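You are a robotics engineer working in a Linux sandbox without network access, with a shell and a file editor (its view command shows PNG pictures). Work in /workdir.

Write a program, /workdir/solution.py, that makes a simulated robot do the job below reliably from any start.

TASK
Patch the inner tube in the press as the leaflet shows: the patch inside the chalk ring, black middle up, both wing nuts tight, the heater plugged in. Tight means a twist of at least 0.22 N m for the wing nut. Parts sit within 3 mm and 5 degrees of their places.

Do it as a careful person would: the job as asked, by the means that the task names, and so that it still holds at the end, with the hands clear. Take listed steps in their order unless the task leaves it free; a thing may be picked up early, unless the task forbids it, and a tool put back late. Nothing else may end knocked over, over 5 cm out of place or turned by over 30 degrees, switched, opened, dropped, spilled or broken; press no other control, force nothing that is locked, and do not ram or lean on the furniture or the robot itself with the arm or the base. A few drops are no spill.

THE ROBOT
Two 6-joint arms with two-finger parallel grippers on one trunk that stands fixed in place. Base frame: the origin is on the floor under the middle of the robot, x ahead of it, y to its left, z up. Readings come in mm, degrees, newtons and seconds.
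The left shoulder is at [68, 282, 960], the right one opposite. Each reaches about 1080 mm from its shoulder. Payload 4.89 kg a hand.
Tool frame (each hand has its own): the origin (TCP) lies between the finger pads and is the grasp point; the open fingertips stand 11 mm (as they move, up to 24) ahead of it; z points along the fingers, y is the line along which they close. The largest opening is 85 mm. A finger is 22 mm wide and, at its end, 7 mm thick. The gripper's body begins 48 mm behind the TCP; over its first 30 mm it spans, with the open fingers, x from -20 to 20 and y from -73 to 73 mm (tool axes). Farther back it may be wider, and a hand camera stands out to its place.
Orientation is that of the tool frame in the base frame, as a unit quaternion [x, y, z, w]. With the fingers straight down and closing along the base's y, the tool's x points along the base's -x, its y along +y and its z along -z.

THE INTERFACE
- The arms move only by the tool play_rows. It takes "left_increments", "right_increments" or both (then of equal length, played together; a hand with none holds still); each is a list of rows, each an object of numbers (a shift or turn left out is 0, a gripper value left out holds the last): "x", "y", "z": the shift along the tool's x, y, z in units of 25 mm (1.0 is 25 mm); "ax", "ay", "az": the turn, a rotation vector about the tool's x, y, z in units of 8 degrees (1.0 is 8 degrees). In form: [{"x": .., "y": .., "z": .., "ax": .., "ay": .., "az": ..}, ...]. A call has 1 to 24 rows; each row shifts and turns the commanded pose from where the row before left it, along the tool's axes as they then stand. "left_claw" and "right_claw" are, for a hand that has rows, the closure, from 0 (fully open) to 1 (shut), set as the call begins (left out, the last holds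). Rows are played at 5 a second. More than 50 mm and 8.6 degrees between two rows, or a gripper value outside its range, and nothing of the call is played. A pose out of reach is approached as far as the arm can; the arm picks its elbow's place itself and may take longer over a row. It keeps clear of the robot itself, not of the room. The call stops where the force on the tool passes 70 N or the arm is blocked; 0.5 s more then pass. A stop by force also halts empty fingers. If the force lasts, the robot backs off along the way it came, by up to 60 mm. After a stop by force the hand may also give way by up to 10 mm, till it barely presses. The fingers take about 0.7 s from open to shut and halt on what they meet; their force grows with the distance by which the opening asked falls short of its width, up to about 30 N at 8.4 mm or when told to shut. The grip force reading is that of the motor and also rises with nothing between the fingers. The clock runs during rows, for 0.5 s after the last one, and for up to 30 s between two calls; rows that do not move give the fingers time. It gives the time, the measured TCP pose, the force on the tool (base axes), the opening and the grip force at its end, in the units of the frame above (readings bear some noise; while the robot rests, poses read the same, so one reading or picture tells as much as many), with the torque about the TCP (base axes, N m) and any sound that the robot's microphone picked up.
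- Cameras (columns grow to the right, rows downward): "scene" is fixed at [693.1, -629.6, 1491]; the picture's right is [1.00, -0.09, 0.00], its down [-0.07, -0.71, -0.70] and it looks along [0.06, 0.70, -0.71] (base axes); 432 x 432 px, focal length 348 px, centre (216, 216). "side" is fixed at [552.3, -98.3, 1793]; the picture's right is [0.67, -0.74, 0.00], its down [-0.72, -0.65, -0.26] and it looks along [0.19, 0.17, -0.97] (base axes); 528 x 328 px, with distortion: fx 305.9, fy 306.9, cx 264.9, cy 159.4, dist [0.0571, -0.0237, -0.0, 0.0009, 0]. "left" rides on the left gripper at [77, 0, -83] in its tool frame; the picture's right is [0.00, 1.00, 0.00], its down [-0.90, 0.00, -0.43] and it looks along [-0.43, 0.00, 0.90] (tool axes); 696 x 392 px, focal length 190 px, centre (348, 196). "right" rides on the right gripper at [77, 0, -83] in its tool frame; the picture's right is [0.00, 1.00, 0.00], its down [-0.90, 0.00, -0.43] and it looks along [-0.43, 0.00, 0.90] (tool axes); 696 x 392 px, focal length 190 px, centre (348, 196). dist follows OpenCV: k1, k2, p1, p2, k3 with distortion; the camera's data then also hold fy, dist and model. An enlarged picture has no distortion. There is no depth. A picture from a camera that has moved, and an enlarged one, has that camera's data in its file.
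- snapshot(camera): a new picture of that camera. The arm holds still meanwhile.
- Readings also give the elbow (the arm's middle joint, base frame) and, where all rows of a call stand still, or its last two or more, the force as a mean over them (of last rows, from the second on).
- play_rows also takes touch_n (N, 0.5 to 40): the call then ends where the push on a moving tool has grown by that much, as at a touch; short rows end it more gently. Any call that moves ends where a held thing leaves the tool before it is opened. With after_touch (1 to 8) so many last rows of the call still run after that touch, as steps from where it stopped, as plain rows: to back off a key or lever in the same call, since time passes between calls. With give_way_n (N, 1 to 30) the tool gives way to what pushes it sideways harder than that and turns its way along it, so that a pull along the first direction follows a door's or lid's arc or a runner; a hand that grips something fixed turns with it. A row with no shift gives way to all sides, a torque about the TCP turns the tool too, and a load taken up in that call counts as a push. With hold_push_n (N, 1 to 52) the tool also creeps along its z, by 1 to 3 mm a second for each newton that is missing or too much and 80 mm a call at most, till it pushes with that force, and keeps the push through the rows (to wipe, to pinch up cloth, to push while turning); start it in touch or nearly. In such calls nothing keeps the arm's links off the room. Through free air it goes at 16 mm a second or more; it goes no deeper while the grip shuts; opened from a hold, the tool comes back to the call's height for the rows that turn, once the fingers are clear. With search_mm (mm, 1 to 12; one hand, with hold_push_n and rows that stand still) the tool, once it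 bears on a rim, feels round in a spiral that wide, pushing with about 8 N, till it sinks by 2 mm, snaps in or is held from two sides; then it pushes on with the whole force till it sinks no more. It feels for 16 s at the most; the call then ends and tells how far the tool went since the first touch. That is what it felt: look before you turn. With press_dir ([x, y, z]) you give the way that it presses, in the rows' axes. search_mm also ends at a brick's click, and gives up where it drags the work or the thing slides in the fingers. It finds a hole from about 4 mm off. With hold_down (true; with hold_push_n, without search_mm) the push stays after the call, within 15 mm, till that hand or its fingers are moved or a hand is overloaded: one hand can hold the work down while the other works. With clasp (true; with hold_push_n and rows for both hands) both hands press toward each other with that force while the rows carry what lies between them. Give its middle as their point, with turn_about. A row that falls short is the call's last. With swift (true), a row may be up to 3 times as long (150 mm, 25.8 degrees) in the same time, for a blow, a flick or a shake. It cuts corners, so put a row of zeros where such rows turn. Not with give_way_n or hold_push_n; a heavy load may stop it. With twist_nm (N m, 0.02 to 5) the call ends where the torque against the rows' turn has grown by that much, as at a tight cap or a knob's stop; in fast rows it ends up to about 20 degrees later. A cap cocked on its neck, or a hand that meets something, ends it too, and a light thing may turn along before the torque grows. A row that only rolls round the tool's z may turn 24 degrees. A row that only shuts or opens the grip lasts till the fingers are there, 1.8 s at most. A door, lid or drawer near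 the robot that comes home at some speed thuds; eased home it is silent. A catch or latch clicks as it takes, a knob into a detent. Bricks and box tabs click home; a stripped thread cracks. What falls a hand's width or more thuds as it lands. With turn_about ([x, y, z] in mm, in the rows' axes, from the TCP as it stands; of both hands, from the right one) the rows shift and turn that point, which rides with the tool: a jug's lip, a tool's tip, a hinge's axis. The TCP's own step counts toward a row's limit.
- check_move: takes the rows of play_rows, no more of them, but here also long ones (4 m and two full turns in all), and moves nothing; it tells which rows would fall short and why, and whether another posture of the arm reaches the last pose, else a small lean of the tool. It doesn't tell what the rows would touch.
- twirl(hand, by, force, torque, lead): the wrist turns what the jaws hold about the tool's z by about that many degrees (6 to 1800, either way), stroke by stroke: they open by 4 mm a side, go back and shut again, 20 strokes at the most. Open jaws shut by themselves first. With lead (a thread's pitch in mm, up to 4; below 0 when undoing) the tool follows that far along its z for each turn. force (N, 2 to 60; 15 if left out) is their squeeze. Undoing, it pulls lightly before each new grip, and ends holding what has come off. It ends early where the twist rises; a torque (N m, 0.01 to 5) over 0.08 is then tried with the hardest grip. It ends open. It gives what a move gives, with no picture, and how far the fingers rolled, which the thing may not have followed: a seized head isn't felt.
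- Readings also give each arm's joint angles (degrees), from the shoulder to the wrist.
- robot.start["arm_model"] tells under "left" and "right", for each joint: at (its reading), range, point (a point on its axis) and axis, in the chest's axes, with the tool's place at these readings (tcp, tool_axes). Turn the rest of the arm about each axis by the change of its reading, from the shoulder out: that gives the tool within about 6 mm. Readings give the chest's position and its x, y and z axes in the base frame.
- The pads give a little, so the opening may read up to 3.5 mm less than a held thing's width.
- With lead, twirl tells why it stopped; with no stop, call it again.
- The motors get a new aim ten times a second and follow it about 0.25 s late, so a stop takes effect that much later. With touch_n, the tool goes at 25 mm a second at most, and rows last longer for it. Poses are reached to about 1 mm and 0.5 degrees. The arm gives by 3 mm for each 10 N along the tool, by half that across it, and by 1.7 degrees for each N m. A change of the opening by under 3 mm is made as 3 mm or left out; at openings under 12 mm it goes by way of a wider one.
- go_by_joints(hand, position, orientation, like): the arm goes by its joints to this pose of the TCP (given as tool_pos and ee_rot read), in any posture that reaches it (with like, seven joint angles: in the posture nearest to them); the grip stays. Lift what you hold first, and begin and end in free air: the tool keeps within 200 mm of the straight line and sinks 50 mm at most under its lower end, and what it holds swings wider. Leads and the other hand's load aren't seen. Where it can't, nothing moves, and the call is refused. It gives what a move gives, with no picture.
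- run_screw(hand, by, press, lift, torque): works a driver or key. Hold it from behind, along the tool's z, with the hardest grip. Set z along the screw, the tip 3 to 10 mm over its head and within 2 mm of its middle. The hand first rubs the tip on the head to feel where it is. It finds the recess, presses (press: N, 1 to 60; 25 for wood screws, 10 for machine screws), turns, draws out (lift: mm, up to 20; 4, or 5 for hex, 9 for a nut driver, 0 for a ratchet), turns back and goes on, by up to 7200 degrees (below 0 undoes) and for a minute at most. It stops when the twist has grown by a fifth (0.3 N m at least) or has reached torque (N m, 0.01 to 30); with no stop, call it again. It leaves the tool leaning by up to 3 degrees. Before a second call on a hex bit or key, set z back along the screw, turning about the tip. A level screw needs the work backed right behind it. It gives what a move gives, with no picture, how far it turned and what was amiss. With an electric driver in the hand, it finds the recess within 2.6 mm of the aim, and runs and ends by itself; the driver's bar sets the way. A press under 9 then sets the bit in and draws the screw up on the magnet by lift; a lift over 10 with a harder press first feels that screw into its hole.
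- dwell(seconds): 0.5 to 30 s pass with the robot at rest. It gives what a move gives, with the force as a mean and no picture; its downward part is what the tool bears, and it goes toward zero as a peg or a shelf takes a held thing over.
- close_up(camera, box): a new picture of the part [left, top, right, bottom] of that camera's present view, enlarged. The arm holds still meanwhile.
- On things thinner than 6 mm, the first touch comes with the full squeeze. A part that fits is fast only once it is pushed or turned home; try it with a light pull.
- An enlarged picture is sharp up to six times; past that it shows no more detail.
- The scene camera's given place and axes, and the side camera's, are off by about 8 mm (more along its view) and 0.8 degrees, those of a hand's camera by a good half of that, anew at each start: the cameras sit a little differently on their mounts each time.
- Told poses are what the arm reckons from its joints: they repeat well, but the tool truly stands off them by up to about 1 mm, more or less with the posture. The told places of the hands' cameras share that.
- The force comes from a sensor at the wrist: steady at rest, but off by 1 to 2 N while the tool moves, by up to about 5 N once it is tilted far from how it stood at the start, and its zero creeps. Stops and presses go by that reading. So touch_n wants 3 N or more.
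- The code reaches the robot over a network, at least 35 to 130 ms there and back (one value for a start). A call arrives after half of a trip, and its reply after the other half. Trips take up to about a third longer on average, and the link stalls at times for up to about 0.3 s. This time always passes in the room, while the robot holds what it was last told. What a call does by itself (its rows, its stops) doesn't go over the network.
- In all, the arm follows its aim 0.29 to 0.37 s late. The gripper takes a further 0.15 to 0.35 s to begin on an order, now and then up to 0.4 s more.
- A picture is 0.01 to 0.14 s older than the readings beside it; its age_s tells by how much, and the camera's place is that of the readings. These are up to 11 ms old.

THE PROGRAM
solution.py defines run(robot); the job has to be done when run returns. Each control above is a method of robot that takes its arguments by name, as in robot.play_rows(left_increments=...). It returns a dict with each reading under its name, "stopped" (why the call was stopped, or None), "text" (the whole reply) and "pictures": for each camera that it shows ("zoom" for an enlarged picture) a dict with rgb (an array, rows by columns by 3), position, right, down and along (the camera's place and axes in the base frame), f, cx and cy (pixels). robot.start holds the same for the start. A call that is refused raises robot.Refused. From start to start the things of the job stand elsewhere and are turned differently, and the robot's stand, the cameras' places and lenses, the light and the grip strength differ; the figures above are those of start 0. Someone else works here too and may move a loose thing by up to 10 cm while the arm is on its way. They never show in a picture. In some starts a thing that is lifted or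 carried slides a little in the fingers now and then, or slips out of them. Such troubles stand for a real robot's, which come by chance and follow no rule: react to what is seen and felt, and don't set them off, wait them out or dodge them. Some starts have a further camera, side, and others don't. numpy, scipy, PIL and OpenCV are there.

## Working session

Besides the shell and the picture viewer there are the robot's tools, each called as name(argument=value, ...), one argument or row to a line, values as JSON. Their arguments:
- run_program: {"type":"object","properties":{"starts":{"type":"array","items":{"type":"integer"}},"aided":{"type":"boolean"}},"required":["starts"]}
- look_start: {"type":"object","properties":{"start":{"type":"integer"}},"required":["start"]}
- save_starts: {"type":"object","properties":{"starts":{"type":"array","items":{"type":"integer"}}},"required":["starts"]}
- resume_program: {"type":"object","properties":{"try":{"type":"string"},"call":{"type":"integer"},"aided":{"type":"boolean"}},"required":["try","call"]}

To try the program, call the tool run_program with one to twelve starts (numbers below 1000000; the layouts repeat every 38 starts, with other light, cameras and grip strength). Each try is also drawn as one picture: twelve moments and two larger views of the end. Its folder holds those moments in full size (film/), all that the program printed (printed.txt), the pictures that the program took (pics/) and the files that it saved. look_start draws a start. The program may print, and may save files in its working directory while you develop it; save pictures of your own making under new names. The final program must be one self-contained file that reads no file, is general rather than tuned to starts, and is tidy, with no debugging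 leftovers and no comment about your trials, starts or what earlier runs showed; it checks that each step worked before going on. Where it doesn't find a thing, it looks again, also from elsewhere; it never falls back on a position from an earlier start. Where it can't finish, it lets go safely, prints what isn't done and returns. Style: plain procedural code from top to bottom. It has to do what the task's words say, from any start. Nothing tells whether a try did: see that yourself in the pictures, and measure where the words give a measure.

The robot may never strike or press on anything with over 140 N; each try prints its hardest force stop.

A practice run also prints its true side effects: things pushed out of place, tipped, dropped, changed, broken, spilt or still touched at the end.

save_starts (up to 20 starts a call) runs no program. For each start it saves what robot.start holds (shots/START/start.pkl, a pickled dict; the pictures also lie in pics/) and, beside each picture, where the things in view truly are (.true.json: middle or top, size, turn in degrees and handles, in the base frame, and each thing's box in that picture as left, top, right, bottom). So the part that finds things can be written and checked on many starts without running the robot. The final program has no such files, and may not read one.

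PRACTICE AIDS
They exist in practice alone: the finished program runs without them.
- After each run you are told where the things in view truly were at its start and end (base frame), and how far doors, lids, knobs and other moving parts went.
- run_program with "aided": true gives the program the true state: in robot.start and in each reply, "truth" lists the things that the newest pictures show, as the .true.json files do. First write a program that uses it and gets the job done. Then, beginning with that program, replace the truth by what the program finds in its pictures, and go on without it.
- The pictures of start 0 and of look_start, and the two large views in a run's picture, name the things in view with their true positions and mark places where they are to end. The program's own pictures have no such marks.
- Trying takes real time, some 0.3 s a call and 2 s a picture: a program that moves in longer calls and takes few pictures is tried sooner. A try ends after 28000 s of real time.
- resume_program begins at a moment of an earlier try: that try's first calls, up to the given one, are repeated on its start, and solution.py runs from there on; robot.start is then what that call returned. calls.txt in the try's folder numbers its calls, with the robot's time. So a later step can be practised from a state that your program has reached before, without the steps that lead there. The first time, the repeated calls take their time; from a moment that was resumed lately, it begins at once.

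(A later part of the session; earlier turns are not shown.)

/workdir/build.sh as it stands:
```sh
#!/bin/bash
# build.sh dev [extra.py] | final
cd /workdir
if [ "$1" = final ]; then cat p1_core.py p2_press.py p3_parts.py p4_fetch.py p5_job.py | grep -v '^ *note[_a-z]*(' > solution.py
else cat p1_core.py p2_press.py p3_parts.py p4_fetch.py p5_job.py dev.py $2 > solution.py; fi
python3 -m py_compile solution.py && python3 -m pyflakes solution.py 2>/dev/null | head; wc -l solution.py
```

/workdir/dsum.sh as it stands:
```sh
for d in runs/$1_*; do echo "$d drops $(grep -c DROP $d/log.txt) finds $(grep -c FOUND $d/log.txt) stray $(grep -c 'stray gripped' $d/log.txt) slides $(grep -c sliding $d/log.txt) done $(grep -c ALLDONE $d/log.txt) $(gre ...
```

run_program(
  starts=[12,23,26,35,160,161,162,163,165,166,167,168],
  aided=true,
)

```text
start 12: the program ran to its end; ended at 501 s after 277 calls; force stops 0; side effects: none; picture: runs/105_start12/film.png
truly, at the start (base frame, mm): rubber patch middle [587.0, 41.0, 761.0], turned -109.0 degrees; round mould plate middle [584.0, -68.0, 744.0], turned -41.0 degrees; heater block middle [674.0, 148.0, 762.0], turned 173.0 degrees; clamp bar middle [749.0, -343.0, 745.0], turned -172.0 degrees; wing nut middle [606.0, -224.0, 750.0], turned 152.0 degrees; wing nut middle [611.0, -287.0, 750.0], turned -64.0 degrees; heater plug middle [863.0, -219.0, 749.0], turned 89.0 degrees; blue plug middle [726.0, 388.0, 746.0], turned -90.0 degrees; blue lead middle [629.0, 411.0, 743.0]; patch rest middle [587.0, 41.0, 750.0], turned -109.0 degrees; blue plug middle [726.0, 434.0, 746.0], turned -90.0 degrees; orange plug middle [726.0, 486.0, 746.0], turned -90.0 degrees; orange lead middle [629.0,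 509.0, 743.0]; orange plug middle [726.0, 532.0, 746.0], turned -90.0 degrees
truly, at the end (base frame, mm): rubber patch middle [740.0, -115.0, 781.0], turned -145.0 degrees; round mould plate middle [741.0, -115.0, 787.0], turned -68.0 degrees; heater block middle [740.0, -115.0, 813.0], turned 90.0 degrees; clamp bar middle [740.0, -115.0, 822.0], turned 90.0 degrees; wing nut middle [575.0, -269.0, 748.0], turned 168.0 degrees; wing nut middle [608.0, -290.0, 750.0], turned -66.0 degrees; heater plug middle [863.0, -219.0, 749.0], turned 89.0 degrees; blue lead middle [629.0, 411.0, 743.0]; orange lead middle [629.0, 509.0, 743.0]; blue plug middle [726.0, 434.0, 746.0], turned -90.0 degrees; orange plug middle [726.0, 486.0, 746.0], turned -90.0 degrees; blue plug middle [726.0, 388.0, 746.0], turned -90.0 degrees; orange plug middle [726.0, 532.0, 746.0], turned -90.0 degrees; purple plug middle [726.0, 584.0, 746.0], turned -90.0 degrees

start 23: the program ran to its end; ended at 937 s after 429 calls; force stops 0; side effects: none; picture: runs/105_start23/film.png
truly, at the start (base frame, mm): rubber patch middle [663.0, 135.0, 761.0], turned -94.0 degrees; round mould plate middle [629.0, 0.0, 744.0], turned -140.0 degrees; heater block middle [701.0, 261.0, 762.0], turned 169.0 degrees; clamp bar middle [784.0, -217.0, 745.0], turned 164.0 degrees; wing nut middle [621.0, -141.0, 750.0], turned 29.0 degrees; wing nut middle [651.0, -75.0, 750.0], turned -19.0 degrees; heater plug middle [945.0, -96.0, 749.0], turned 81.0 degrees; patch rest middle [663.0, 135.0, 750.0], turned -94.0 degrees; blue lead middle [679.0, 511.0, 743.0]
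truly, at the end (base frame, mm): rubber patch middle [791.0, -15.0, 781.0], turned -129.0 degrees; round mould plate middle [790.0, -15.0, 787.0], turned -167.0 degrees; heater block middle [790.0, -14.0, 813.0], turned 90.0 degrees; clamp bar middle [790.0, -15.0, 822.0], turned 90.0 degrees; wing nut middle [621.0, -141.0, 750.0], turned 29.0 degrees; wing nut middle [655.0, -118.0, 750.0], turned 127.0 degrees; heater plug middle [945.0, -96.0, 749.0], turned 81.0 degrees; blue lead middle [679.0, 511.0, 743.0]; orange lead middle [679.0, 609.0, 743.0]; blue plug middle [776.0, 488.0, 746.0], turned -90.0 degrees

start 26: the program ran to its end; ended at 743 s after 412 calls; force stops 0; side effects: none; picture: runs/105_start26/film.png
truly, at the start (base frame, mm): rubber patch middle [700.0, 17.0, 761.0], turned -61.0 degrees; round mould plate middle [664.0, -264.0, 744.0], turned -61.0 degrees; heater block middle [775.0, 228.0, 762.0], turned 47.0 degrees; clamp bar middle [727.0, -338.0, 745.0], turned -91.0 degrees; wing nut middle [667.0, -398.0, 750.0], turned 121.0 degrees; wing nut middle [641.0, -63.0, 750.0], turned -136.0 degrees; heater plug middle [915.0, -247.0, 749.0], turned 83.0 degrees; patch rest middle [700.0, 17.0, 750.0], turned -61.0 degrees; blue lead middle [679.0, 361.0, 743.0]; blue plug middle [776.0, 338.0, 746.0], turned -90.0 degrees
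truly, at the end (base frame, mm): rubber patch middle [791.0, -165.0, 781.0], turned -83.0 degrees; round mould plate middle [790.0, -165.0, 787.0], turned -70.0 degrees; heater block middle [790.0, -165.0, 813.0], turned 89.0 degrees; clamp bar middle [790.0, -164.0, 822.0], turned 90.0 degrees; wing nut middle [667.0, -398.0, 750.0], turned 121.0 degrees; wing nut middle [642.0, -61.0, 750.0], turned -141.0 degrees; heater plug middle [915.0, -247.0, 749.0], turned 83.0 degrees; orange lead middle [679.0, 459.0, 743.0]; blue lead middle [679.0, 361.0, 743.0]; orange plug middle [776.0, 436.0, 746.0], turned -90.0 degrees

start 35: the program ran to its end; ended at 571 s after 297 calls; force stops 0; side effects: none; picture: runs/105_start35/film.png
truly, at the start (base frame, mm): rubber patch middle [607.0, 60.0, 761.0], turned -58.0 degrees; round mould plate middle [706.0, 140.0, 744.0], turned -99.0 degrees; heater block middle [608.0, 237.0, 762.0], turned -93.0 degrees; clamp bar middle [753.0, -346.0, 745.0], turned 2.0 degrees; wing nut middle [571.0, -25.0, 750.0], turned 80.0 degrees; wing nut middle [670.0, -357.0, 750.0], turned -155.0 degrees; heater plug middle [866.0, -230.0, 749.0], turned 87.0 degrees; patch rest middle [607.0, 60.0, 750.0], turned -58.0 degrees; blue lead middle [629.0, 411.0, 743.0]; blue plug middle [726.0, 388.0, 746.0], turned -90.0 degrees; blue plug middle [726.0, 434.0, 746.0], turned -90.0 degrees; orange lead middle [629.0, 509.0, 743.0]
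truly, at the end (base frame, mm): rubber patch middle [741.0, -116.0, 781.0], turned -95.0 degrees; round mould plate middle [741.0, -115.0, 787.0], turned -108.0 degrees; heater block middle [740.0, -115.0, 813.0], turned -89.0 degrees; clamp bar middle [741.0, -115.0, 822.0], turned -90.0 degrees; wing nut middle [571.0, -25.0, 750.0], turned 80.0 degrees; wing nut middle [652.0, -381.0, 750.0], turned 126.0 degrees; heater plug middle [866.0, -230.0, 749.0], turned 87.0 degrees; blue lead middle [629.0, 411.0, 743.0]; orange lead middle [629.0, 509.0, 743.0]; blue plug middle [726.0, 434.0, 746.0], turned -90.0 degrees; orange plug middle [726.0, 486.0, 746.0], turned -90.0 degrees; blue plug middle [726.0, 388.0, 746.0], turned -90.0 degrees; orange plug middle [726.0, 532.0, 746.0], turned -90.0 degrees; purple plug middle [726.0, 584.0, 746.0], turned -90.0 degrees

start 160: the program ran to its end; ended at 539 s after 289 calls; force stops 0; side effects: none; picture: runs/105_start160/film.png
truly, at the start (base frame, mm): rubber patch middle [744.0, 82.0, 761.0], turned -102.0 degrees; round mould plate middle [724.0, -36.0, 744.0], turned 0.0 degrees; heater block middle [704.0, 225.0, 762.0], turned 29.0 degrees; clamp bar middle [777.0, -325.0, 745.0], turned 96.0 degrees; wing nut middle [915.0, -243.0, 750.0], turned -136.0 degrees; wing nut middle [772.0, -386.0, 750.0], turned -45.0 degrees; heater plug middle [989.0, -215.0, 749.0], turned 82.0 degrees; patch rest middle [744.0, 82.0, 750.0], turned -102.0 degrees
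truly, at the end (base frame, mm): rubber patch middle [840.0, -65.0, 781.0], turned -128.0 degrees; round mould plate middle [839.0, -67.0, 787.0], turned 57.0 degrees; heater block middle [840.0, -66.0, 813.0], turned 90.0 degrees; clamp bar middle [840.0, -66.0, 822.0], turned -90.0 degrees; wing nut middle [917.0, -248.0, 750.0], turned -160.0 degrees; wing nut middle [772.0, -386.0, 750.0], turned -45.0 degrees; heater plug middle [1027.0, -207.0, 749.0], turned 48.0 degrees; blue lead middle [729.0, 461.0, 743.0]; orange lead middle [729.0, 559.0, 743.0]

start 161: the program ran to its end; ended at 475 s after 257 calls; force stops 0; side effects: none; picture: runs/105_start161/film.png
truly, at the start (base frame, mm): rubber patch middle [613.0, 39.0, 761.0], turned -117.0 degrees; round mould plate middle [638.0, -78.0, 744.0], turned -4.0 degrees; heater block middle [668.0, 202.0, 762.0], turned 168.0 degrees; clamp bar middle [737.0, -324.0, 745.0], turned 155.0 degrees; wing nut middle [563.0, -114.0, 750.0], turned -161.0 degrees; wing nut middle [625.0, -278.0, 750.0], turned -158.0 degrees; heater plug middle [860.0, -193.0, 749.0], turned 90.0 degrees; blue plug middle [726.0, 438.0, 746.0], turned -90.0 degrees; blue lead middle [629.0, 461.0, 743.0]; blue plug middle [726.0, 484.0, 746.0], turned -90.0 degrees; patch rest middle [613.0, 39.0, 750.0], turned -117.0 degrees; orange plug middle [726.0, 536.0, 746.0], turned -90.0 degrees; orange lead middle [629.0, 559.0, 743.0]; orange plug middle [726.0, 582.0, 746.0], turned -90.0 degrees
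truly, at the end (base frame, mm): rubber patch middle [740.0, -65.0, 781.0], turned -139.0 degrees; round mould plate middle [742.0, -65.0, 787.0], turned -15.0 degrees; heater block middle [740.0, -66.0, 813.0], turned 90.0 degrees; clamp bar middle [740.0, -65.0, 822.0], turned 90.0 degrees; wing nut middle [563.0, -114.0, 750.0], turned -161.0 degrees; wing nut middle [625.0, -278.0, 750.0], turned -158.0 degrees; heater plug middle [853.0, -265.0, 749.0], turned 139.0 degrees; blue lead middle [629.0, 461.0, 743.0]; orange lead middle [629.0, 559.0, 743.0]; blue plug middle [726.0, 438.0, 746.0], turned -90.0 degrees; blue plug middle [726.0, 484.0, 746.0], turned -90.0 degrees; orange plug middle [726.0, 536.0, 746.0], turned -90.0 degrees; orange plug middle [726.0, 582.0, 746.0], turned -90.0 degrees

start 162: the program ran to its end; ended at 450 s after 230 calls; force stops 0; side effects: none; picture: runs/105_start162/film.png
truly, at the start (base frame, mm): rubber patch middle [675.0, 52.0, 761.0], turned -99.0 degrees; round mould plate middle [696.0, 260.0, 744.0], turned 14.0 degrees; heater block middle [696.0, 367.0, 762.0], turned 68.0 degrees; clamp bar middle [779.0, -171.0, 745.0], turned 51.0 degrees; wing nut middle [745.0, 171.0, 750.0], turned -79.0 degrees; wing nut middle [761.0, -66.0, 750.0], turned -168.0 degrees; heater plug middle [967.0, -79.0, 749.0], turned 88.0 degrees; patch rest middle [675.0, 52.0, 750.0], turned -99.0 degrees
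truly, at the end (base frame, mm): rubber patch middle [840.0, 35.0, 781.0], turned -122.0 degrees; round mould plate middle [840.0, 35.0, 787.0], turned 17.0 degrees; heater block middle [840.0, 35.0, 813.0], turned 89.0 degrees; clamp bar middle [841.0, 35.0, 822.0], turned -90.0 degrees; wing nut middle [745.0, 171.0, 750.0], turned -79.0 degrees; wing nut middle [727.0, -68.0, 748.0], turned 108.0 degrees; heater plug middle [967.0, -79.0, 749.0], turned 88.0 degrees; blue lead middle [729.0, 561.0, 743.0]

start 163: the program ran to its end; ended at 521 s after 254 calls; force stops 0; side effects: none; picture: runs/105_start163/film.png
truly, at the start (base frame, mm): rubber patch middle [636.0, -28.0, 761.0], turned -125.0 degrees; round mould plate middle [667.0, -165.0, 744.0], turned -105.0 degrees; heater block middle [690.0, 125.0, 762.0], turned 47.0 degrees; clamp bar middle [687.0, -411.0, 745.0], turned -106.0 degrees; wing nut middle [606.0, -295.0, 750.0], turned 124.0 degrees; wing nut middle [731.0, -313.0, 750.0], turned 75.0 degrees; heater plug middle [953.0, -287.0, 749.0], turned 84.0 degrees; patch rest middle [636.0, -28.0, 750.0], turned -125.0 degrees; blue lead middle [679.0, 361.0, 743.0]; blue plug middle [776.0, 338.0, 746.0], turned -90.0 degrees; blue plug middle [776.0, 384.0, 746.0], turned -90.0 degrees
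truly, at the end (base frame, mm): rubber patch middle [791.0, -164.0, 781.0], turned -148.0 degrees; round mould plate middle [791.0, -162.0, 787.0], turned -117.0 degrees; heater block middle [790.0, -164.0, 813.0], turned 90.0 degrees; clamp bar middle [790.0, -165.0, 822.0], turned -90.0 degrees; wing nut middle [577.0, -275.0, 750.0], turned 133.0 degrees; wing nut middle [743.0, -325.0, 750.0], turned -83.0 degrees; heater plug middle [953.0, -287.0, 749.0], turned 84.0 degrees; orange lead middle [679.0, 459.0, 743.0]; blue lead middle [679.0, 361.0, 743.0]; orange plug middle [776.0, 436.0, 746.0], turned -90.0 degrees; orange plug middle [776.0, 482.0, 746.0], turned -90.0 degrees

start 165: the program ran to its end; ended at 483 s after 270 calls; force stops 0; side effects: none; picture: runs/105_start165/film.png
truly, at the start (base frame, mm): rubber patch middle [709.0, 96.0, 761.0], turned -86.0 degrees; round mould plate middle [706.0, -82.0, 744.0], turned 157.0 degrees; heater block middle [759.0, 266.0, 762.0], turned -137.0 degrees; clamp bar middle [763.0, -336.0, 745.0], turned -61.0 degrees; wing nut middle [698.0, -219.0, 750.0], turned 22.0 degrees; wing nut middle [764.0, -221.0, 750.0], turned 144.0 degrees; heater plug middle [974.0, -171.0, 749.0], turned 83.0 degrees; patch rest middle [709.0, 96.0, 750.0], turned -86.0 degrees; blue lead middle [729.0, 461.0, 743.0]; blue plug middle [826.0, 438.0, 746.0], turned -90.0 degrees
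truly, at the end (base frame, mm): rubber patch middle [840.0, -65.0, 781.0], turned -103.0 degrees; round mould plate middle [840.0, -65.0, 787.0], turned 145.0 degrees; heater block middle [839.0, -65.0, 813.0], turned -91.0 degrees; clamp bar middle [839.0, -64.0, 822.0], turned 90.0 degrees; wing nut middle [722.0, -219.0, 748.0], turned -156.0 degrees; wing nut middle [706.0, -335.0, 748.0], turned 73.0 degrees; heater plug middle [985.0, -176.0, 749.0], turned 43.0 degrees; blue lead middle [729.0, 461.0, 743.0]; orange lead middle [729.0, 559.0, 743.0]

start 166: the program ran to its end; ended at 478 s after 258 calls; force stops 0; side effects: none; picture: runs/105_start166/film.png
truly, at the start (base frame, mm): rubber patch middle [679.0, 35.0, 761.0], turned -103.0 degrees; round mould plate middle [901.0, 119.0, 744.0], turned -44.0 degrees; heater block middle [819.0, 330.0, 762.0], turned 128.0 degrees; clamp bar middle [864.0, -338.0, 745.0], turned 10.0 degrees; wing nut middle [745.0, -173.0, 750.0], turned 151.0 degrees; wing nut middle [715.0, -86.0, 750.0], turned -111.0 degrees; heater plug middle [958.0, -184.0, 749.0], turned 84.0 degrees; blue lead middle [729.0, 461.0, 743.0]; patch rest middle [679.0, 35.0, 750.0], turned -103.0 degrees; blue plug middle [826.0, 438.0, 746.0], turned -90.0 degrees; blue plug middle [826.0, 484.0, 746.0], turned -90.0 degrees
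truly, at the end (base frame, mm): rubber patch middle [841.0, -65.0, 781.0], turned -126.0 degrees; round mould plate middle [840.0, -65.0, 787.0], turned -10.0 degrees; heater block middle [840.0, -64.0, 813.0], turned 90.0 degrees; clamp bar middle [839.0, -65.0, 822.0], turned -90.0 degrees; wing nut middle [745.0, -173.0, 750.0], turned 151.0 degrees; wing nut middle [624.0, -65.0, 750.0], turned -102.0 degrees; heater plug middle [958.0, -184.0, 749.0], turned 84.0 degrees; blue lead middle [729.0, 461.0, 743.0]; orange lead middle [729.0, 559.0, 743.0]

start 167: the program ran to its end; ended at 487 s after 268 calls; force stops 0; side effects: none; picture: runs/105_start167/film.png
truly, at the start (base frame, mm): rubber patch middle [677.0, 23.0, 761.0], turned -68.0 degrees; round mould plate middle [686.0, 110.0, 744.0], turned -91.0 degrees; heater block middle [696.0, 246.0, 762.0], turned -3.0 degrees; clamp bar middle [715.0, -394.0, 745.0], turned -70.0 degrees; wing nut middle [624.0, -145.0, 750.0], turned 112.0 degrees; wing nut middle [641.0, -81.0, 750.0], turned 138.0 degrees; heater plug middle [909.0, -248.0, 749.0], turned 88.0 degrees; patch rest middle [677.0, 23.0, 750.0], turned -68.0 degrees; blue lead middle [679.0, 411.0, 743.0]
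truly, at the end (base frame, mm): rubber patch middle [790.0, -115.0, 781.0], turned -90.0 degrees; round mould plate middle [790.0, -115.0, 787.0], turned -126.0 degrees; heater block middle [789.0, -115.0, 813.0], turned 90.0 degrees; clamp bar middle [790.0, -115.0, 822.0], turned 90.0 degrees; wing nut middle [624.0, -145.0, 750.0], turned 112.0 degrees; wing nut middle [641.0, -81.0, 750.0], turned 138.0 degrees; heater plug middle [909.0, -248.0, 749.0], turned 88.0 degrees; blue lead middle [679.0, 411.0, 743.0]; orange lead middle [679.0, 509.0, 743.0]; blue plug middle [776.0, 434.0, 746.0], turned -90.0 degrees; orange plug middle [776.0, 486.0, 746.0], turned -90.0 degrees

start 168: the program ran to its end; ended at 593 s after 306 calls; force stops 0; side effects: none; picture: runs/105_start168/film.png
truly, at the start (base frame, mm): rubber patch middle [584.0, 5.0, 761.0], turned -85.0 degrees; round mould plate middle [749.0, -279.0, 744.0], turned -30.0 degrees; heater block middle [631.0, 167.0, 762.0], turned -179.0 degrees; clamp bar middle [747.0, -410.0, 745.0], turned 138.0 degrees; wing nut middle [613.0, -118.0, 750.0], turned -83.0 degrees; wing nut middle [612.0, -358.0, 750.0], turned 147.0 degrees; heater plug middle [836.0, -266.0, 749.0], turned 92.0 degrees; patch rest middle [584.0, 5.0, 750.0], turned -85.0 degrees; blue lead middle [629.0, 411.0, 743.0]
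truly, at the end (base frame, mm): rubber patch middle [740.0, -115.0, 781.0], turned -106.0 degrees; round mould plate middle [741.0, -115.0, 787.0], turned -69.0 degrees; heater block middle [741.0, -115.0, 813.0], turned 90.0 degrees; clamp bar middle [739.0, -115.0, 822.0], turned 90.0 degrees; wing nut middle [613.0, -118.0, 750.0], turned -83.0 degrees; wing nut middle [612.0, -358.0, 750.0], turned 147.0 degrees; heater plug middle [836.0, -266.0, 749.0], turned 92.0 degrees; blue lead middle [629.0, 411.0, 743.0]; orange lead middle [629.0, 509.0, 743.0]; blue plug middle [726.0, 434.0, 746.0], turned -90.0 degrees; orange plug middle [726.0, 486.0, 746.0], turned -90.0 degrees; blue plug middle [726.0, 388.0, 746.0], turned -90.0 degrees; orange plug middle [726.0, 532.0, 746.0], turned -90.0 degrees; purple plug middle [726.0, 584.0, 746.0], turned -90.0 degrees
```

```bash
cd /workdir && bash dsum.sh 105; for s in 163 160 161; do echo == $s; grep "stack\|DROP" runs/105_start$s/log.txt | cut -c1-160; done; echo; grep -v "likely\|truth\|yield\|stack\|inspect\|hover\|reached" runs/105_start23/log.txt | sed -n '/STEP bar/,$p' | cut -c1-150 | head -120
```

```text
runs/105_start12 drops 2 finds 9 stray 1 slides 0 done 1 
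runs/105_start160 drops 3 finds 9 stray 3 slides 0 done 1 
runs/105_start161 drops 3 finds 9 stray 2 slides 0 done 1 
runs/105_start162 drops 3 finds 6 stray 1 slides 0 done 1 
runs/105_start163 drops 2 finds 9 stray 5 slides 0 done 1 
runs/105_start165 drops 3 finds 7 stray 3 slides 0 done 1 
runs/105_start166 drops 3 finds 9 stray 3 slides 0 done 1 
runs/105_start167 drops 3 finds 7 stray 2 slides 0 done 1 
runs/105_start168 drops 3 finds 6 stray 2 slides 0 done 1 
runs/105_start23 drops 3 finds 17 stray 1 slides 0 done 1 
runs/105_start26 drops 2 finds 19 stray 2 slides 0 done 1 
runs/105_start35 drops 3 finds 7 stray 1 slides 0 done 1 
== 163
90 #56   stack  patch(1,1,1) t0
119 #79   stack  patch(1,1,1) t0 plate(0,1,7) t0
153 #100   stack  patch(1,1,1) t0 plate(1,1,7) t0 block(0,1,33) t0
181 #115 DROP bar [-9.7 -22.0 125.2]
188 #123   stack  
300 #168 DROP bar [-15.1 -9.5 124.7]
305 #175   stack  patch(1,1,1) t0 plate(1,3,7) t0 block(0,1,33) t0
517 #253   stack  patch(1,1,1) t0 plate(1,3,7) t0 block(0,1,33) t0 bar(0,0,42) t0
== 160
85 #53   stack  patch(0,0,1) t0
108 #70   stack  patch(0,0,1) t0
147 #95   stack  patch(0,0,1) t0 plate(-1,-1,7) t0
186 #117   stack  patch(0,0,1) t0 plate(-1,-1,7) t0 block(0,0,33) t0
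219 #133 DROP bar [1.05 -1.14 125.3]
224 #140   stack  patch(0,0,1) t0 plate(-1,-2,7) t0 block(0,0,33) t0
348 #196 DROP bar [40.9 -54.5 125.9]
355 #204   stack  patch(0,0,1) t0 plate(-1,-2,7) t0 block(0,0,33) t0
430 #233 DROP bar [-43.2 -24.5 125.2]
437 #241   stack  patch(0,0,1) t0 plate(-1,-2,7) t0 block(0,-1,33) t0
535 #288   stack  patch(0,0,1) t0 plate(-1,-2,7) t0 block(0,-1,33) t0 bar(0,-1,42) t180
== 161
84 #51   stack  patch(0,0,1) t0
114 #74   stack  patch(0,0,1) t0 plate(2,0,7) t0
147 #92   stack  patch(0,0,1) t0 plate(2,0,7) t0 block(0,0,33) t0
181 #108 DROP bar [-5.8 -38.1 126.0]
188 #116   stack  patch(0,0,1) t0 plate(2,0,7) t0 block(0,-1,33) t0
329 #176 DROP bar [73.2 -88.2 125.6]
336 #184   stack  patch(0,0,1) t0 plate(2,0,7) t0 block(0,-1,33) t0
396 #216 DROP bar [72.4 -57.5 125.3]
404 #224   stack  patch(0,0,1) t0 plate(2,0,7) t0 block(0,-1,33) t0
470 #256   stack  patch(0,0,1) t0 plate(2,0,7) t0 block(0,-1,33) t0 bar(0,0,42) t0

151 #95 STEP bar
175 #100 FOUND bar [-5.8 -202.2 -40.2]
175 #102   where bar (((-6 -202 -35) 0))
175 #102 grasp bar ((3.69 0 0 52.00 -58) (3.80 180 0 52.00 -58) (4.04 0 0 45.00 -58))
196 #111 gripped bar 38.00 [38.1] [-0.77 -0.20 -0.63] [-4.0 0.30 0.00]
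197 #112 stalled [-45.3 -52.0 0.00] [-1.20 -3.5 0.80] 38.00 [-3.6 -5.9 1.90]
218 #118 FOUND bar [-5.3 -202.8 -40.2]
218 #120   where bar (((-6 -202 -35) 0))
218 #120 grasp bar ((3.82 0 0 52.00 -58) (3.94 180 0 52.00 -58) (4.17 0 0 45.00 -58))
240 #129 gripped bar 38.00 [38.6] [-0.18 0.44 -0.23] [-0.60 0.70 0.40]
242 #130 stalled [-45.4 -52.0 0.00] [-1.50 -3.9 0.50] 38.00 [-3.6 -7.9 0.90]
263 #136 FOUND bar [-5.0 -203.4 -40.2]
263 #138   where bar (((-5 -203 -35) 0))
263 #138 grasp bar ((3.79 0 0 52.00 -58) (3.91 180 0 52.00 -58) (4.14 0 0 45.00 -58))
284 #147 gripped bar 38.00 [38.7] [-0.56 -0.52 -0.63] [-3.1 0.40 0.60]
286 #148 stalled [-45.4 -51.9 0.00] [-1.50 -4.6 0.50] 38.00 [-3.9 -9.2 1.00]
306 #154 FOUND bar [-4.0 -203.9 -40.2]
306 #156   where bar (((-5 -204 -35) 0))
306 #156 grasp bar ((3.73 0 0 52.00 -58) (3.85 180 0 52.00 -58) (4.09 0 0 45.00 -58))
328 #165 gripped bar 38.00 [38.6] [0.47 -0.17 -0.13] [0.70 0.30 0.20]
330 #166 stalled [-47.7 -53.9 0.00] [-1.90 -4.8 1.10] 38.00 [-2.10 -10.7 2.40]
353 #172 FOUND bar [-3.1 -204.9 -40.2]
353 #174   where bar (((-4 -205 -35) 1))
353 #174 grasp bar ((3.76 0 0 52.00 -58) (3.89 180 0 52.00 -58) (4.12 0 0 45.00 -58))
375 #183 gripped bar 38.00 [38.4] [-0.07 -0.76 0.67] [0.50 0.20 0.60]
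377 #184 stalled [-47.7 -54.0 0.00] [-1.50 -3.3 0.60] 38.00 [-1.90 -6.1 1.50]
398 #190 FOUND bar [-2.85 -205.5 -40.2]
398 #192   where bar (((-3 -205 -35) 1))
398 #192 grasp bar ((3.70 0 0 52.00 -58) (3.82 180 0 52.00 -58) (4.05 0 0 45.00 -58))
418 #198 gripped bar 38.00 [39.2] [0.51 0.25 0.87] [-0.20 0.50 0.30]
419 #199 stalled [-47.8 -53.8 0.00] [-1.70 -4.8 0.80] 38.00 [-0.70 -9.6 2.80]
439 #205 FOUND bar [-2.41 -206.1 -40.2]
439 #207   where bar (((-3 -206 -35) 1))
439 #207 grasp bar ((3.69 0 0 52.00 -58) (3.82 180 0 52.00 -58) (4.05 0 0 45.00 -58))
458 #213 gripped bar 38.00 [38.9] [0.15 0.00 -0.93] [-1.50 0.60 0.40]
459 #214 stalled [-47.6 -54.0 0.00] [-1.30 -3.1 0.30] 38.00 [-2.50 -4.4 0.00]
479 #220 FOUND bar [-1.28 -206.7 -40.2]
479 #222   where bar (((-2 -206 -35) 1))
479 #222 grasp bar ((3.82 0 0 52.00 -58) (3.95 180 0 52.00 -58) (4.17 0 0 45.00 -58))
500 #231 gripped bar 38.00 [37.5] [-0.86 0.02 -1.13] [-3.3 0.80 1.30]
502 #232 stalled [-47.6 -54.0 0.00] [-5.3 -12.9 1.80] 38.00 [-4.3 -8.0 3.3]
523 #238 FOUND bar [-0.76 -207.2 -40.2]
523 #240   where bar (((-1 -207 -35) 1))
523 #240 grasp bar ((3.85 0 0 52.00 -58) (3.99 180 0 52.00 -58) (4.20 0 0 45.00 -58))
546 #249 gripped bar 38.00 [38.0] [-0.12 -0.33 0.27] [-0.20 0.10 0.90]
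547 #250 stalled [-50.5 -55.5 0.00] [-2.30 -5.0 0.40] 38.00 [-4.3 -10.6 0.30]
568 #256 FOUND bar [-0.33 -207.8 -40.2]
568 #258   where bar (((-1 -208 -35) 1))
568 #258 grasp bar ((3.70 0 0 52.00 -58) (3.85 180 0 52.00 -58) (4.06 0 0 45.00 -58))
590 #267 gripped bar 38.40 [38.9] [-0.43 -0.47 -0.33] [-0.30 0.10 0.70]
591 #268 stalled [-51.2 -54.8 0.00] [-3.2 -5.2 0.50] 38.00 [-7.4 -11.2 2.50]
612 #274 FOUND bar [1.03 -210.1 -40.2]
612 #276   where bar (((0 -210 -34) 3))
612 #276 grasp bar ((4.03 0 0 52.00 -58) (4.21 180 0 52.00 -58) (4.39 0 0 45.00 -58))
632 #284 stopped touch [765.3 -278.8 769.6] [-0.60 0.30 1.60]
635 #286 stopped touch [765.3 -279.1 769.6] [-0.20 0.30 0.30]
635 #286 gripped bar 52.40 [0.30] [0.60 -0.63 5.0] [-0.20 0.30 0.30]
651 #292 FOUND bar [15.3 -220.5 -40.2]
651 #294   where bar (((15 -220 -35) 0))
651 #294 grasp bar ((3.72 0 0 52.00 -58) (3.90 180 0 52.00 -58) (4.08 0 0 45.00 -58))
667 #300 gripped bar 38.00 [38.5] [0.30 0.16 0.07] [-0.70 0.60 0.00]
672 #301 way out bar [-0.00 -25.0 0.00] 0.93
686 #306 FOUND bar [-42.6 -309.2 -40.2]
686 #308   where bar (((-43 -309 -35) 0))
686 #308 grasp bar ((0.61 0 0 52.00 0) (0.77 180 0 52.00 0) (0.97 0 0 45.00 0))
701 #316 gripped bar 38.00 [39.3] [-0.80 0.01 -0.63] [-1.70 1.00 3.4]
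708 #319   SOUND heard: thud
708 #319 DROP bar [-10.5 -84.1 125.1]
709 #322   where bar (((-93 -140 -29) 6))
715 #326 placed bar (0.00 0.18) [-83.9 -102.4 -0.00]
731 #331 FOUND stray bar [-92.5 -138.3 -30.0]
731 #333   where bar (((-93 -140 -29) 6))
731 #333 grasp bar ((1.99 0 0 52.00 0) (2.34 0 0 45.00 0) (2.39 180 0 52.00 0))
746 #336 stray gripped bar 40.38 0 [0.59 -0.33 -8.4] 38.40
767 #343 FOUND bar [-154.5 -226.7 -40.2]
767 #345   where bar (((-155 -227 -35) 0))
767 #345 grasp bar ((0.50 0 0 52.00 0) (0.86 0 0 45.00 0) (0.86 180 0 52.00 0))
781 #353 gripped bar 38.00 [39.0] [0.73 0.14 -0.33] [-4.7 0.50 11.1]
787 #356 DROP bar [-27.5 -40.5 126.3]
789 #359   where bar (((-127 -166 -35) 0))
794 #363 placed bar (0.00 0.12) [-105.5 -50.7 0.00]
817 #370 FOUND bar [-126.3 -166.1 -40.2]
817 #372   where bar (((-127 -166 -35) 0))
817 #372 grasp bar ((0.60 0 0 52.00 0) (0.72 180 0 52.00 0) (0.95 0 0 45.00 0))
830 #377 gripped bar 38.00 [38.8] [0.11 0.15 0.57] [0.20 0.80 -0.20]
836 #380 DROP bar [-37.0 -49.8 124.8]
838 #383   where bar (((-210 -67 -35) 0))
843 #387 placed bar (0.00 0.00) [0.00 0.00 0.00]
902 #406 FOUND bar [-209.2 -67.5 -40.2]
902 #408   where bar (((-210 -67 -35) 0))
902 #408 grasp bar ((0.57 0 0 52.00 0) (0.92 0 0 45.00 0) (1.05 180 0 52.00 0))
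916 #415 gripped bar 38.00 [38.3] [-0.28 0.31 0.37] [-0.40 0.50 1.30]
922 #418 held bar 0.92 38.00 [-0.05 -0.06 -0.39] [0.37 0.39 -0.14]
929 #424 stopped touch [790.1 -15.5 841.6] [-0.80 0.00 -1.00]
929 #424 lowered bar [0.41 0.29 -0.79] -2.75 [-0.80 0.00 -1.00]
932 #427 placed bar (0.75 0.75) [0.34 0.61 -0.00]
932 #428 ALLDONE
```

```bash
cd /workdir && sed -n 262,300p p4_fetch.py; ls runs/105_start23/pics | sed -n 20,40p; for d in runs/*_start23 runs/*_start61 runs/*_start99 runs/*_start137 runs/*_start175 runs/*_start213; do [ -f $d/log.txt ] && echo $d $(grep -c stalled $d/log.txt) $(grep -c "gripped bar" $d/log.txt); done
```

```text
    note("reached", tool(hand)[0] - at, aside, reading(hand, "wrist_force"))
    return tool(hand)[0][2] < at[2] + 3


def take(hand, kind, place, yaw, extra, pitch, opening, along=0, on_table=True):
    """Look again from close by, grip the part and slide it clear of the tube: its pose in the tool frame, or None."""
    outline = OUTLINES[kind]
    at, axes = grasp_pose(kind, place, yaw + extra, pitch)
    hover = 80.0 if kind == "fallen bar" else max(table_height(hand) + 50.0 - place[2], 25.0)
    travel(hand, *drawn_in(hand, at + UP * hover, axes), opening=opening, rest=2)
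    view = look(hand, place + ring_points(np.abs(outline[:, :2]).max() + 18, 8))
    quality, fitted, frame = fit(kind, table_in(hand, view) if on_table else view, place, turn(UP * yaw), ON_TABLE)
    note("hover", kind, quality, fitted, fitted - place, wrap(bearing(frame[:, 0]) - yaw))
    if quality < 0.22 or np.linalg.norm(fitted - place) > 6:
        return None
    if kind not in ("patch", "plate"):
        yaw = bearing(frame[:, 0])
    off_middle = heading(yaw) * along
    at, axes = grasp_pose(kind, fitted + off_middle, yaw + extra, pitch)
    off, outward = off_tube(hand, fitted)
    away = np.sign(off) * outward
    aside = away * tube_overlap(hand, fitted, finger_corners(at, axes, opening)) * on_table
    settle(hand, *drawn_in(hand, at + aside + UP * hover, axes))
    gripped = reach_down(hand, kind, at, axes, aside) and grip(hand, GRIPS[kind][1]) and holds(hand, kind)
    note("gripped", kind, width(hand), reading(hand, "gripper_force"), tool(hand)[0] - at, reading(hand, "wrist_force"))
    if not gripped:
        state["missed"].append((fitted + off_middle, yaw + extra))
        grip(hand, opening)
        shift(hand, UP * hover + aside)
        return None
    at, axes = tool(hand)
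    askew = np.clip(wrap(extra, 180), -WING_PLAY, WING_PLAY) if kind == "nut" else 180 * (kind not in SEATS)
    if on_table:
        points = np.r_[fitted + outline[:, :2] @ frame[:, :2].T, finger_corners(at - off_middle, axes, opening)]
        way = unit(away + off_middle / 60.0)
        slide = way * next((d for d in range(0, 100, 3) if tube_overlap(hand, fitted, points + way * d) < 3), 100)
        if slide.any() and shift(hand, slide + UP * 0.5, step=5.0, touch_n=25.0):
            note("stalled", slide, tool(hand)[0] - at, width(hand), reading(hand, "wrist_force"))
            grip(hand, opening + 7)
016_zoom.png
018_zoom.json
018_zoom.png
022_zoom.json
022_zoom.png
025_zoom.json
025_zoom.png
027_zoom.json
027_zoom.png
030_zoom.json
030_zoom.png
032_zoom.json
032_zoom.png
036_zoom.json
036_zoom.png
040_zoom.json
040_zoom.png
044_zoom.json
044_zoom.png
046_zoom.json
046_zoom.png
runs/035_start23 0 10
runs/036_start23 0 10
runs/039_start23 0 0
runs/041_start23 0 0
runs/042_start23 0 0
runs/045_start23 0 0
runs/046_start23 0 0
runs/105_start23 10 17
runs/051_start99 9 10
runs/052_start99 0 0
runs/053_start99 0 0
runs/054_start99 0 0
runs/055_start99 0 0
runs/056_start99 0 1
runs/066_start137 9 12
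runs/094_start213 0 0
runs/099_start213 0 0
runs/100_start213 0 0
```

```bash
cd /workdir; cat x_drop4.py
```

```text
import random
random.seed(os.urandom(8))
LEFT=dict(patch=3,plate=3)
_fetch=fetch
def fetch(kind,*a,**k):
    state['kind']=kind
    return _fetch(kind,*a,**k)
_find=find
def find(kind,*a):
    r=_find(kind,*a); note('FOUND',kind,r[2]-state['ring']); note_where(kind); return r
_carry=carry
def carry(hand,place,axes):
    kind=state['kind']
    if LEFT.get(kind,0)<=0: return _carry(hand,place,axes)
    LEFT[kind]-=1
    global follow
    _follow=follow
    def fake(hand,poses,**o):
        rows=rows_through(hand,poses,25.0)
        k=random.randint(max(3,len(rows)-9),max(3,len(rows)-3))
        for f in range(0,k-1,24): play(hand,rows[f:min(f+24,k-1)])
        w=width(hand); play(hand,rows[k-1:k]+[row()]*5,w+10)
        note('DROP',kind,tool(hand)[0]-state['ring']); grip(hand,GRIPS[kind][1]); note_where(kind); note_state()
        return 'left the tool'
    follow=fake
    try: return _carry(hand,place,axes)
    finally: follow=_follow

def run(robot):
    begin(robot)
    try:
        find_press()
        for step in ("patch","plate"):
            note('STEP',step); stack(step); state["done"].append(step)
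        note('ALLDONE')
    except Exception: note_crash()
    let_go()
    save_state('end')
```

```bash
cd /workdir && sed -e 's/LEFT=dict(patch=3,plate=3)/LEFT=dict(patch=2,plate=1,block=3)/' -e 's/for step in ("patch","plate"):/for step in ("patch","plate","block"):/' x_drop4.py > x_drop6.py && ./build.sh dev x_drop6.py
```

```text
1745 solution.py
```

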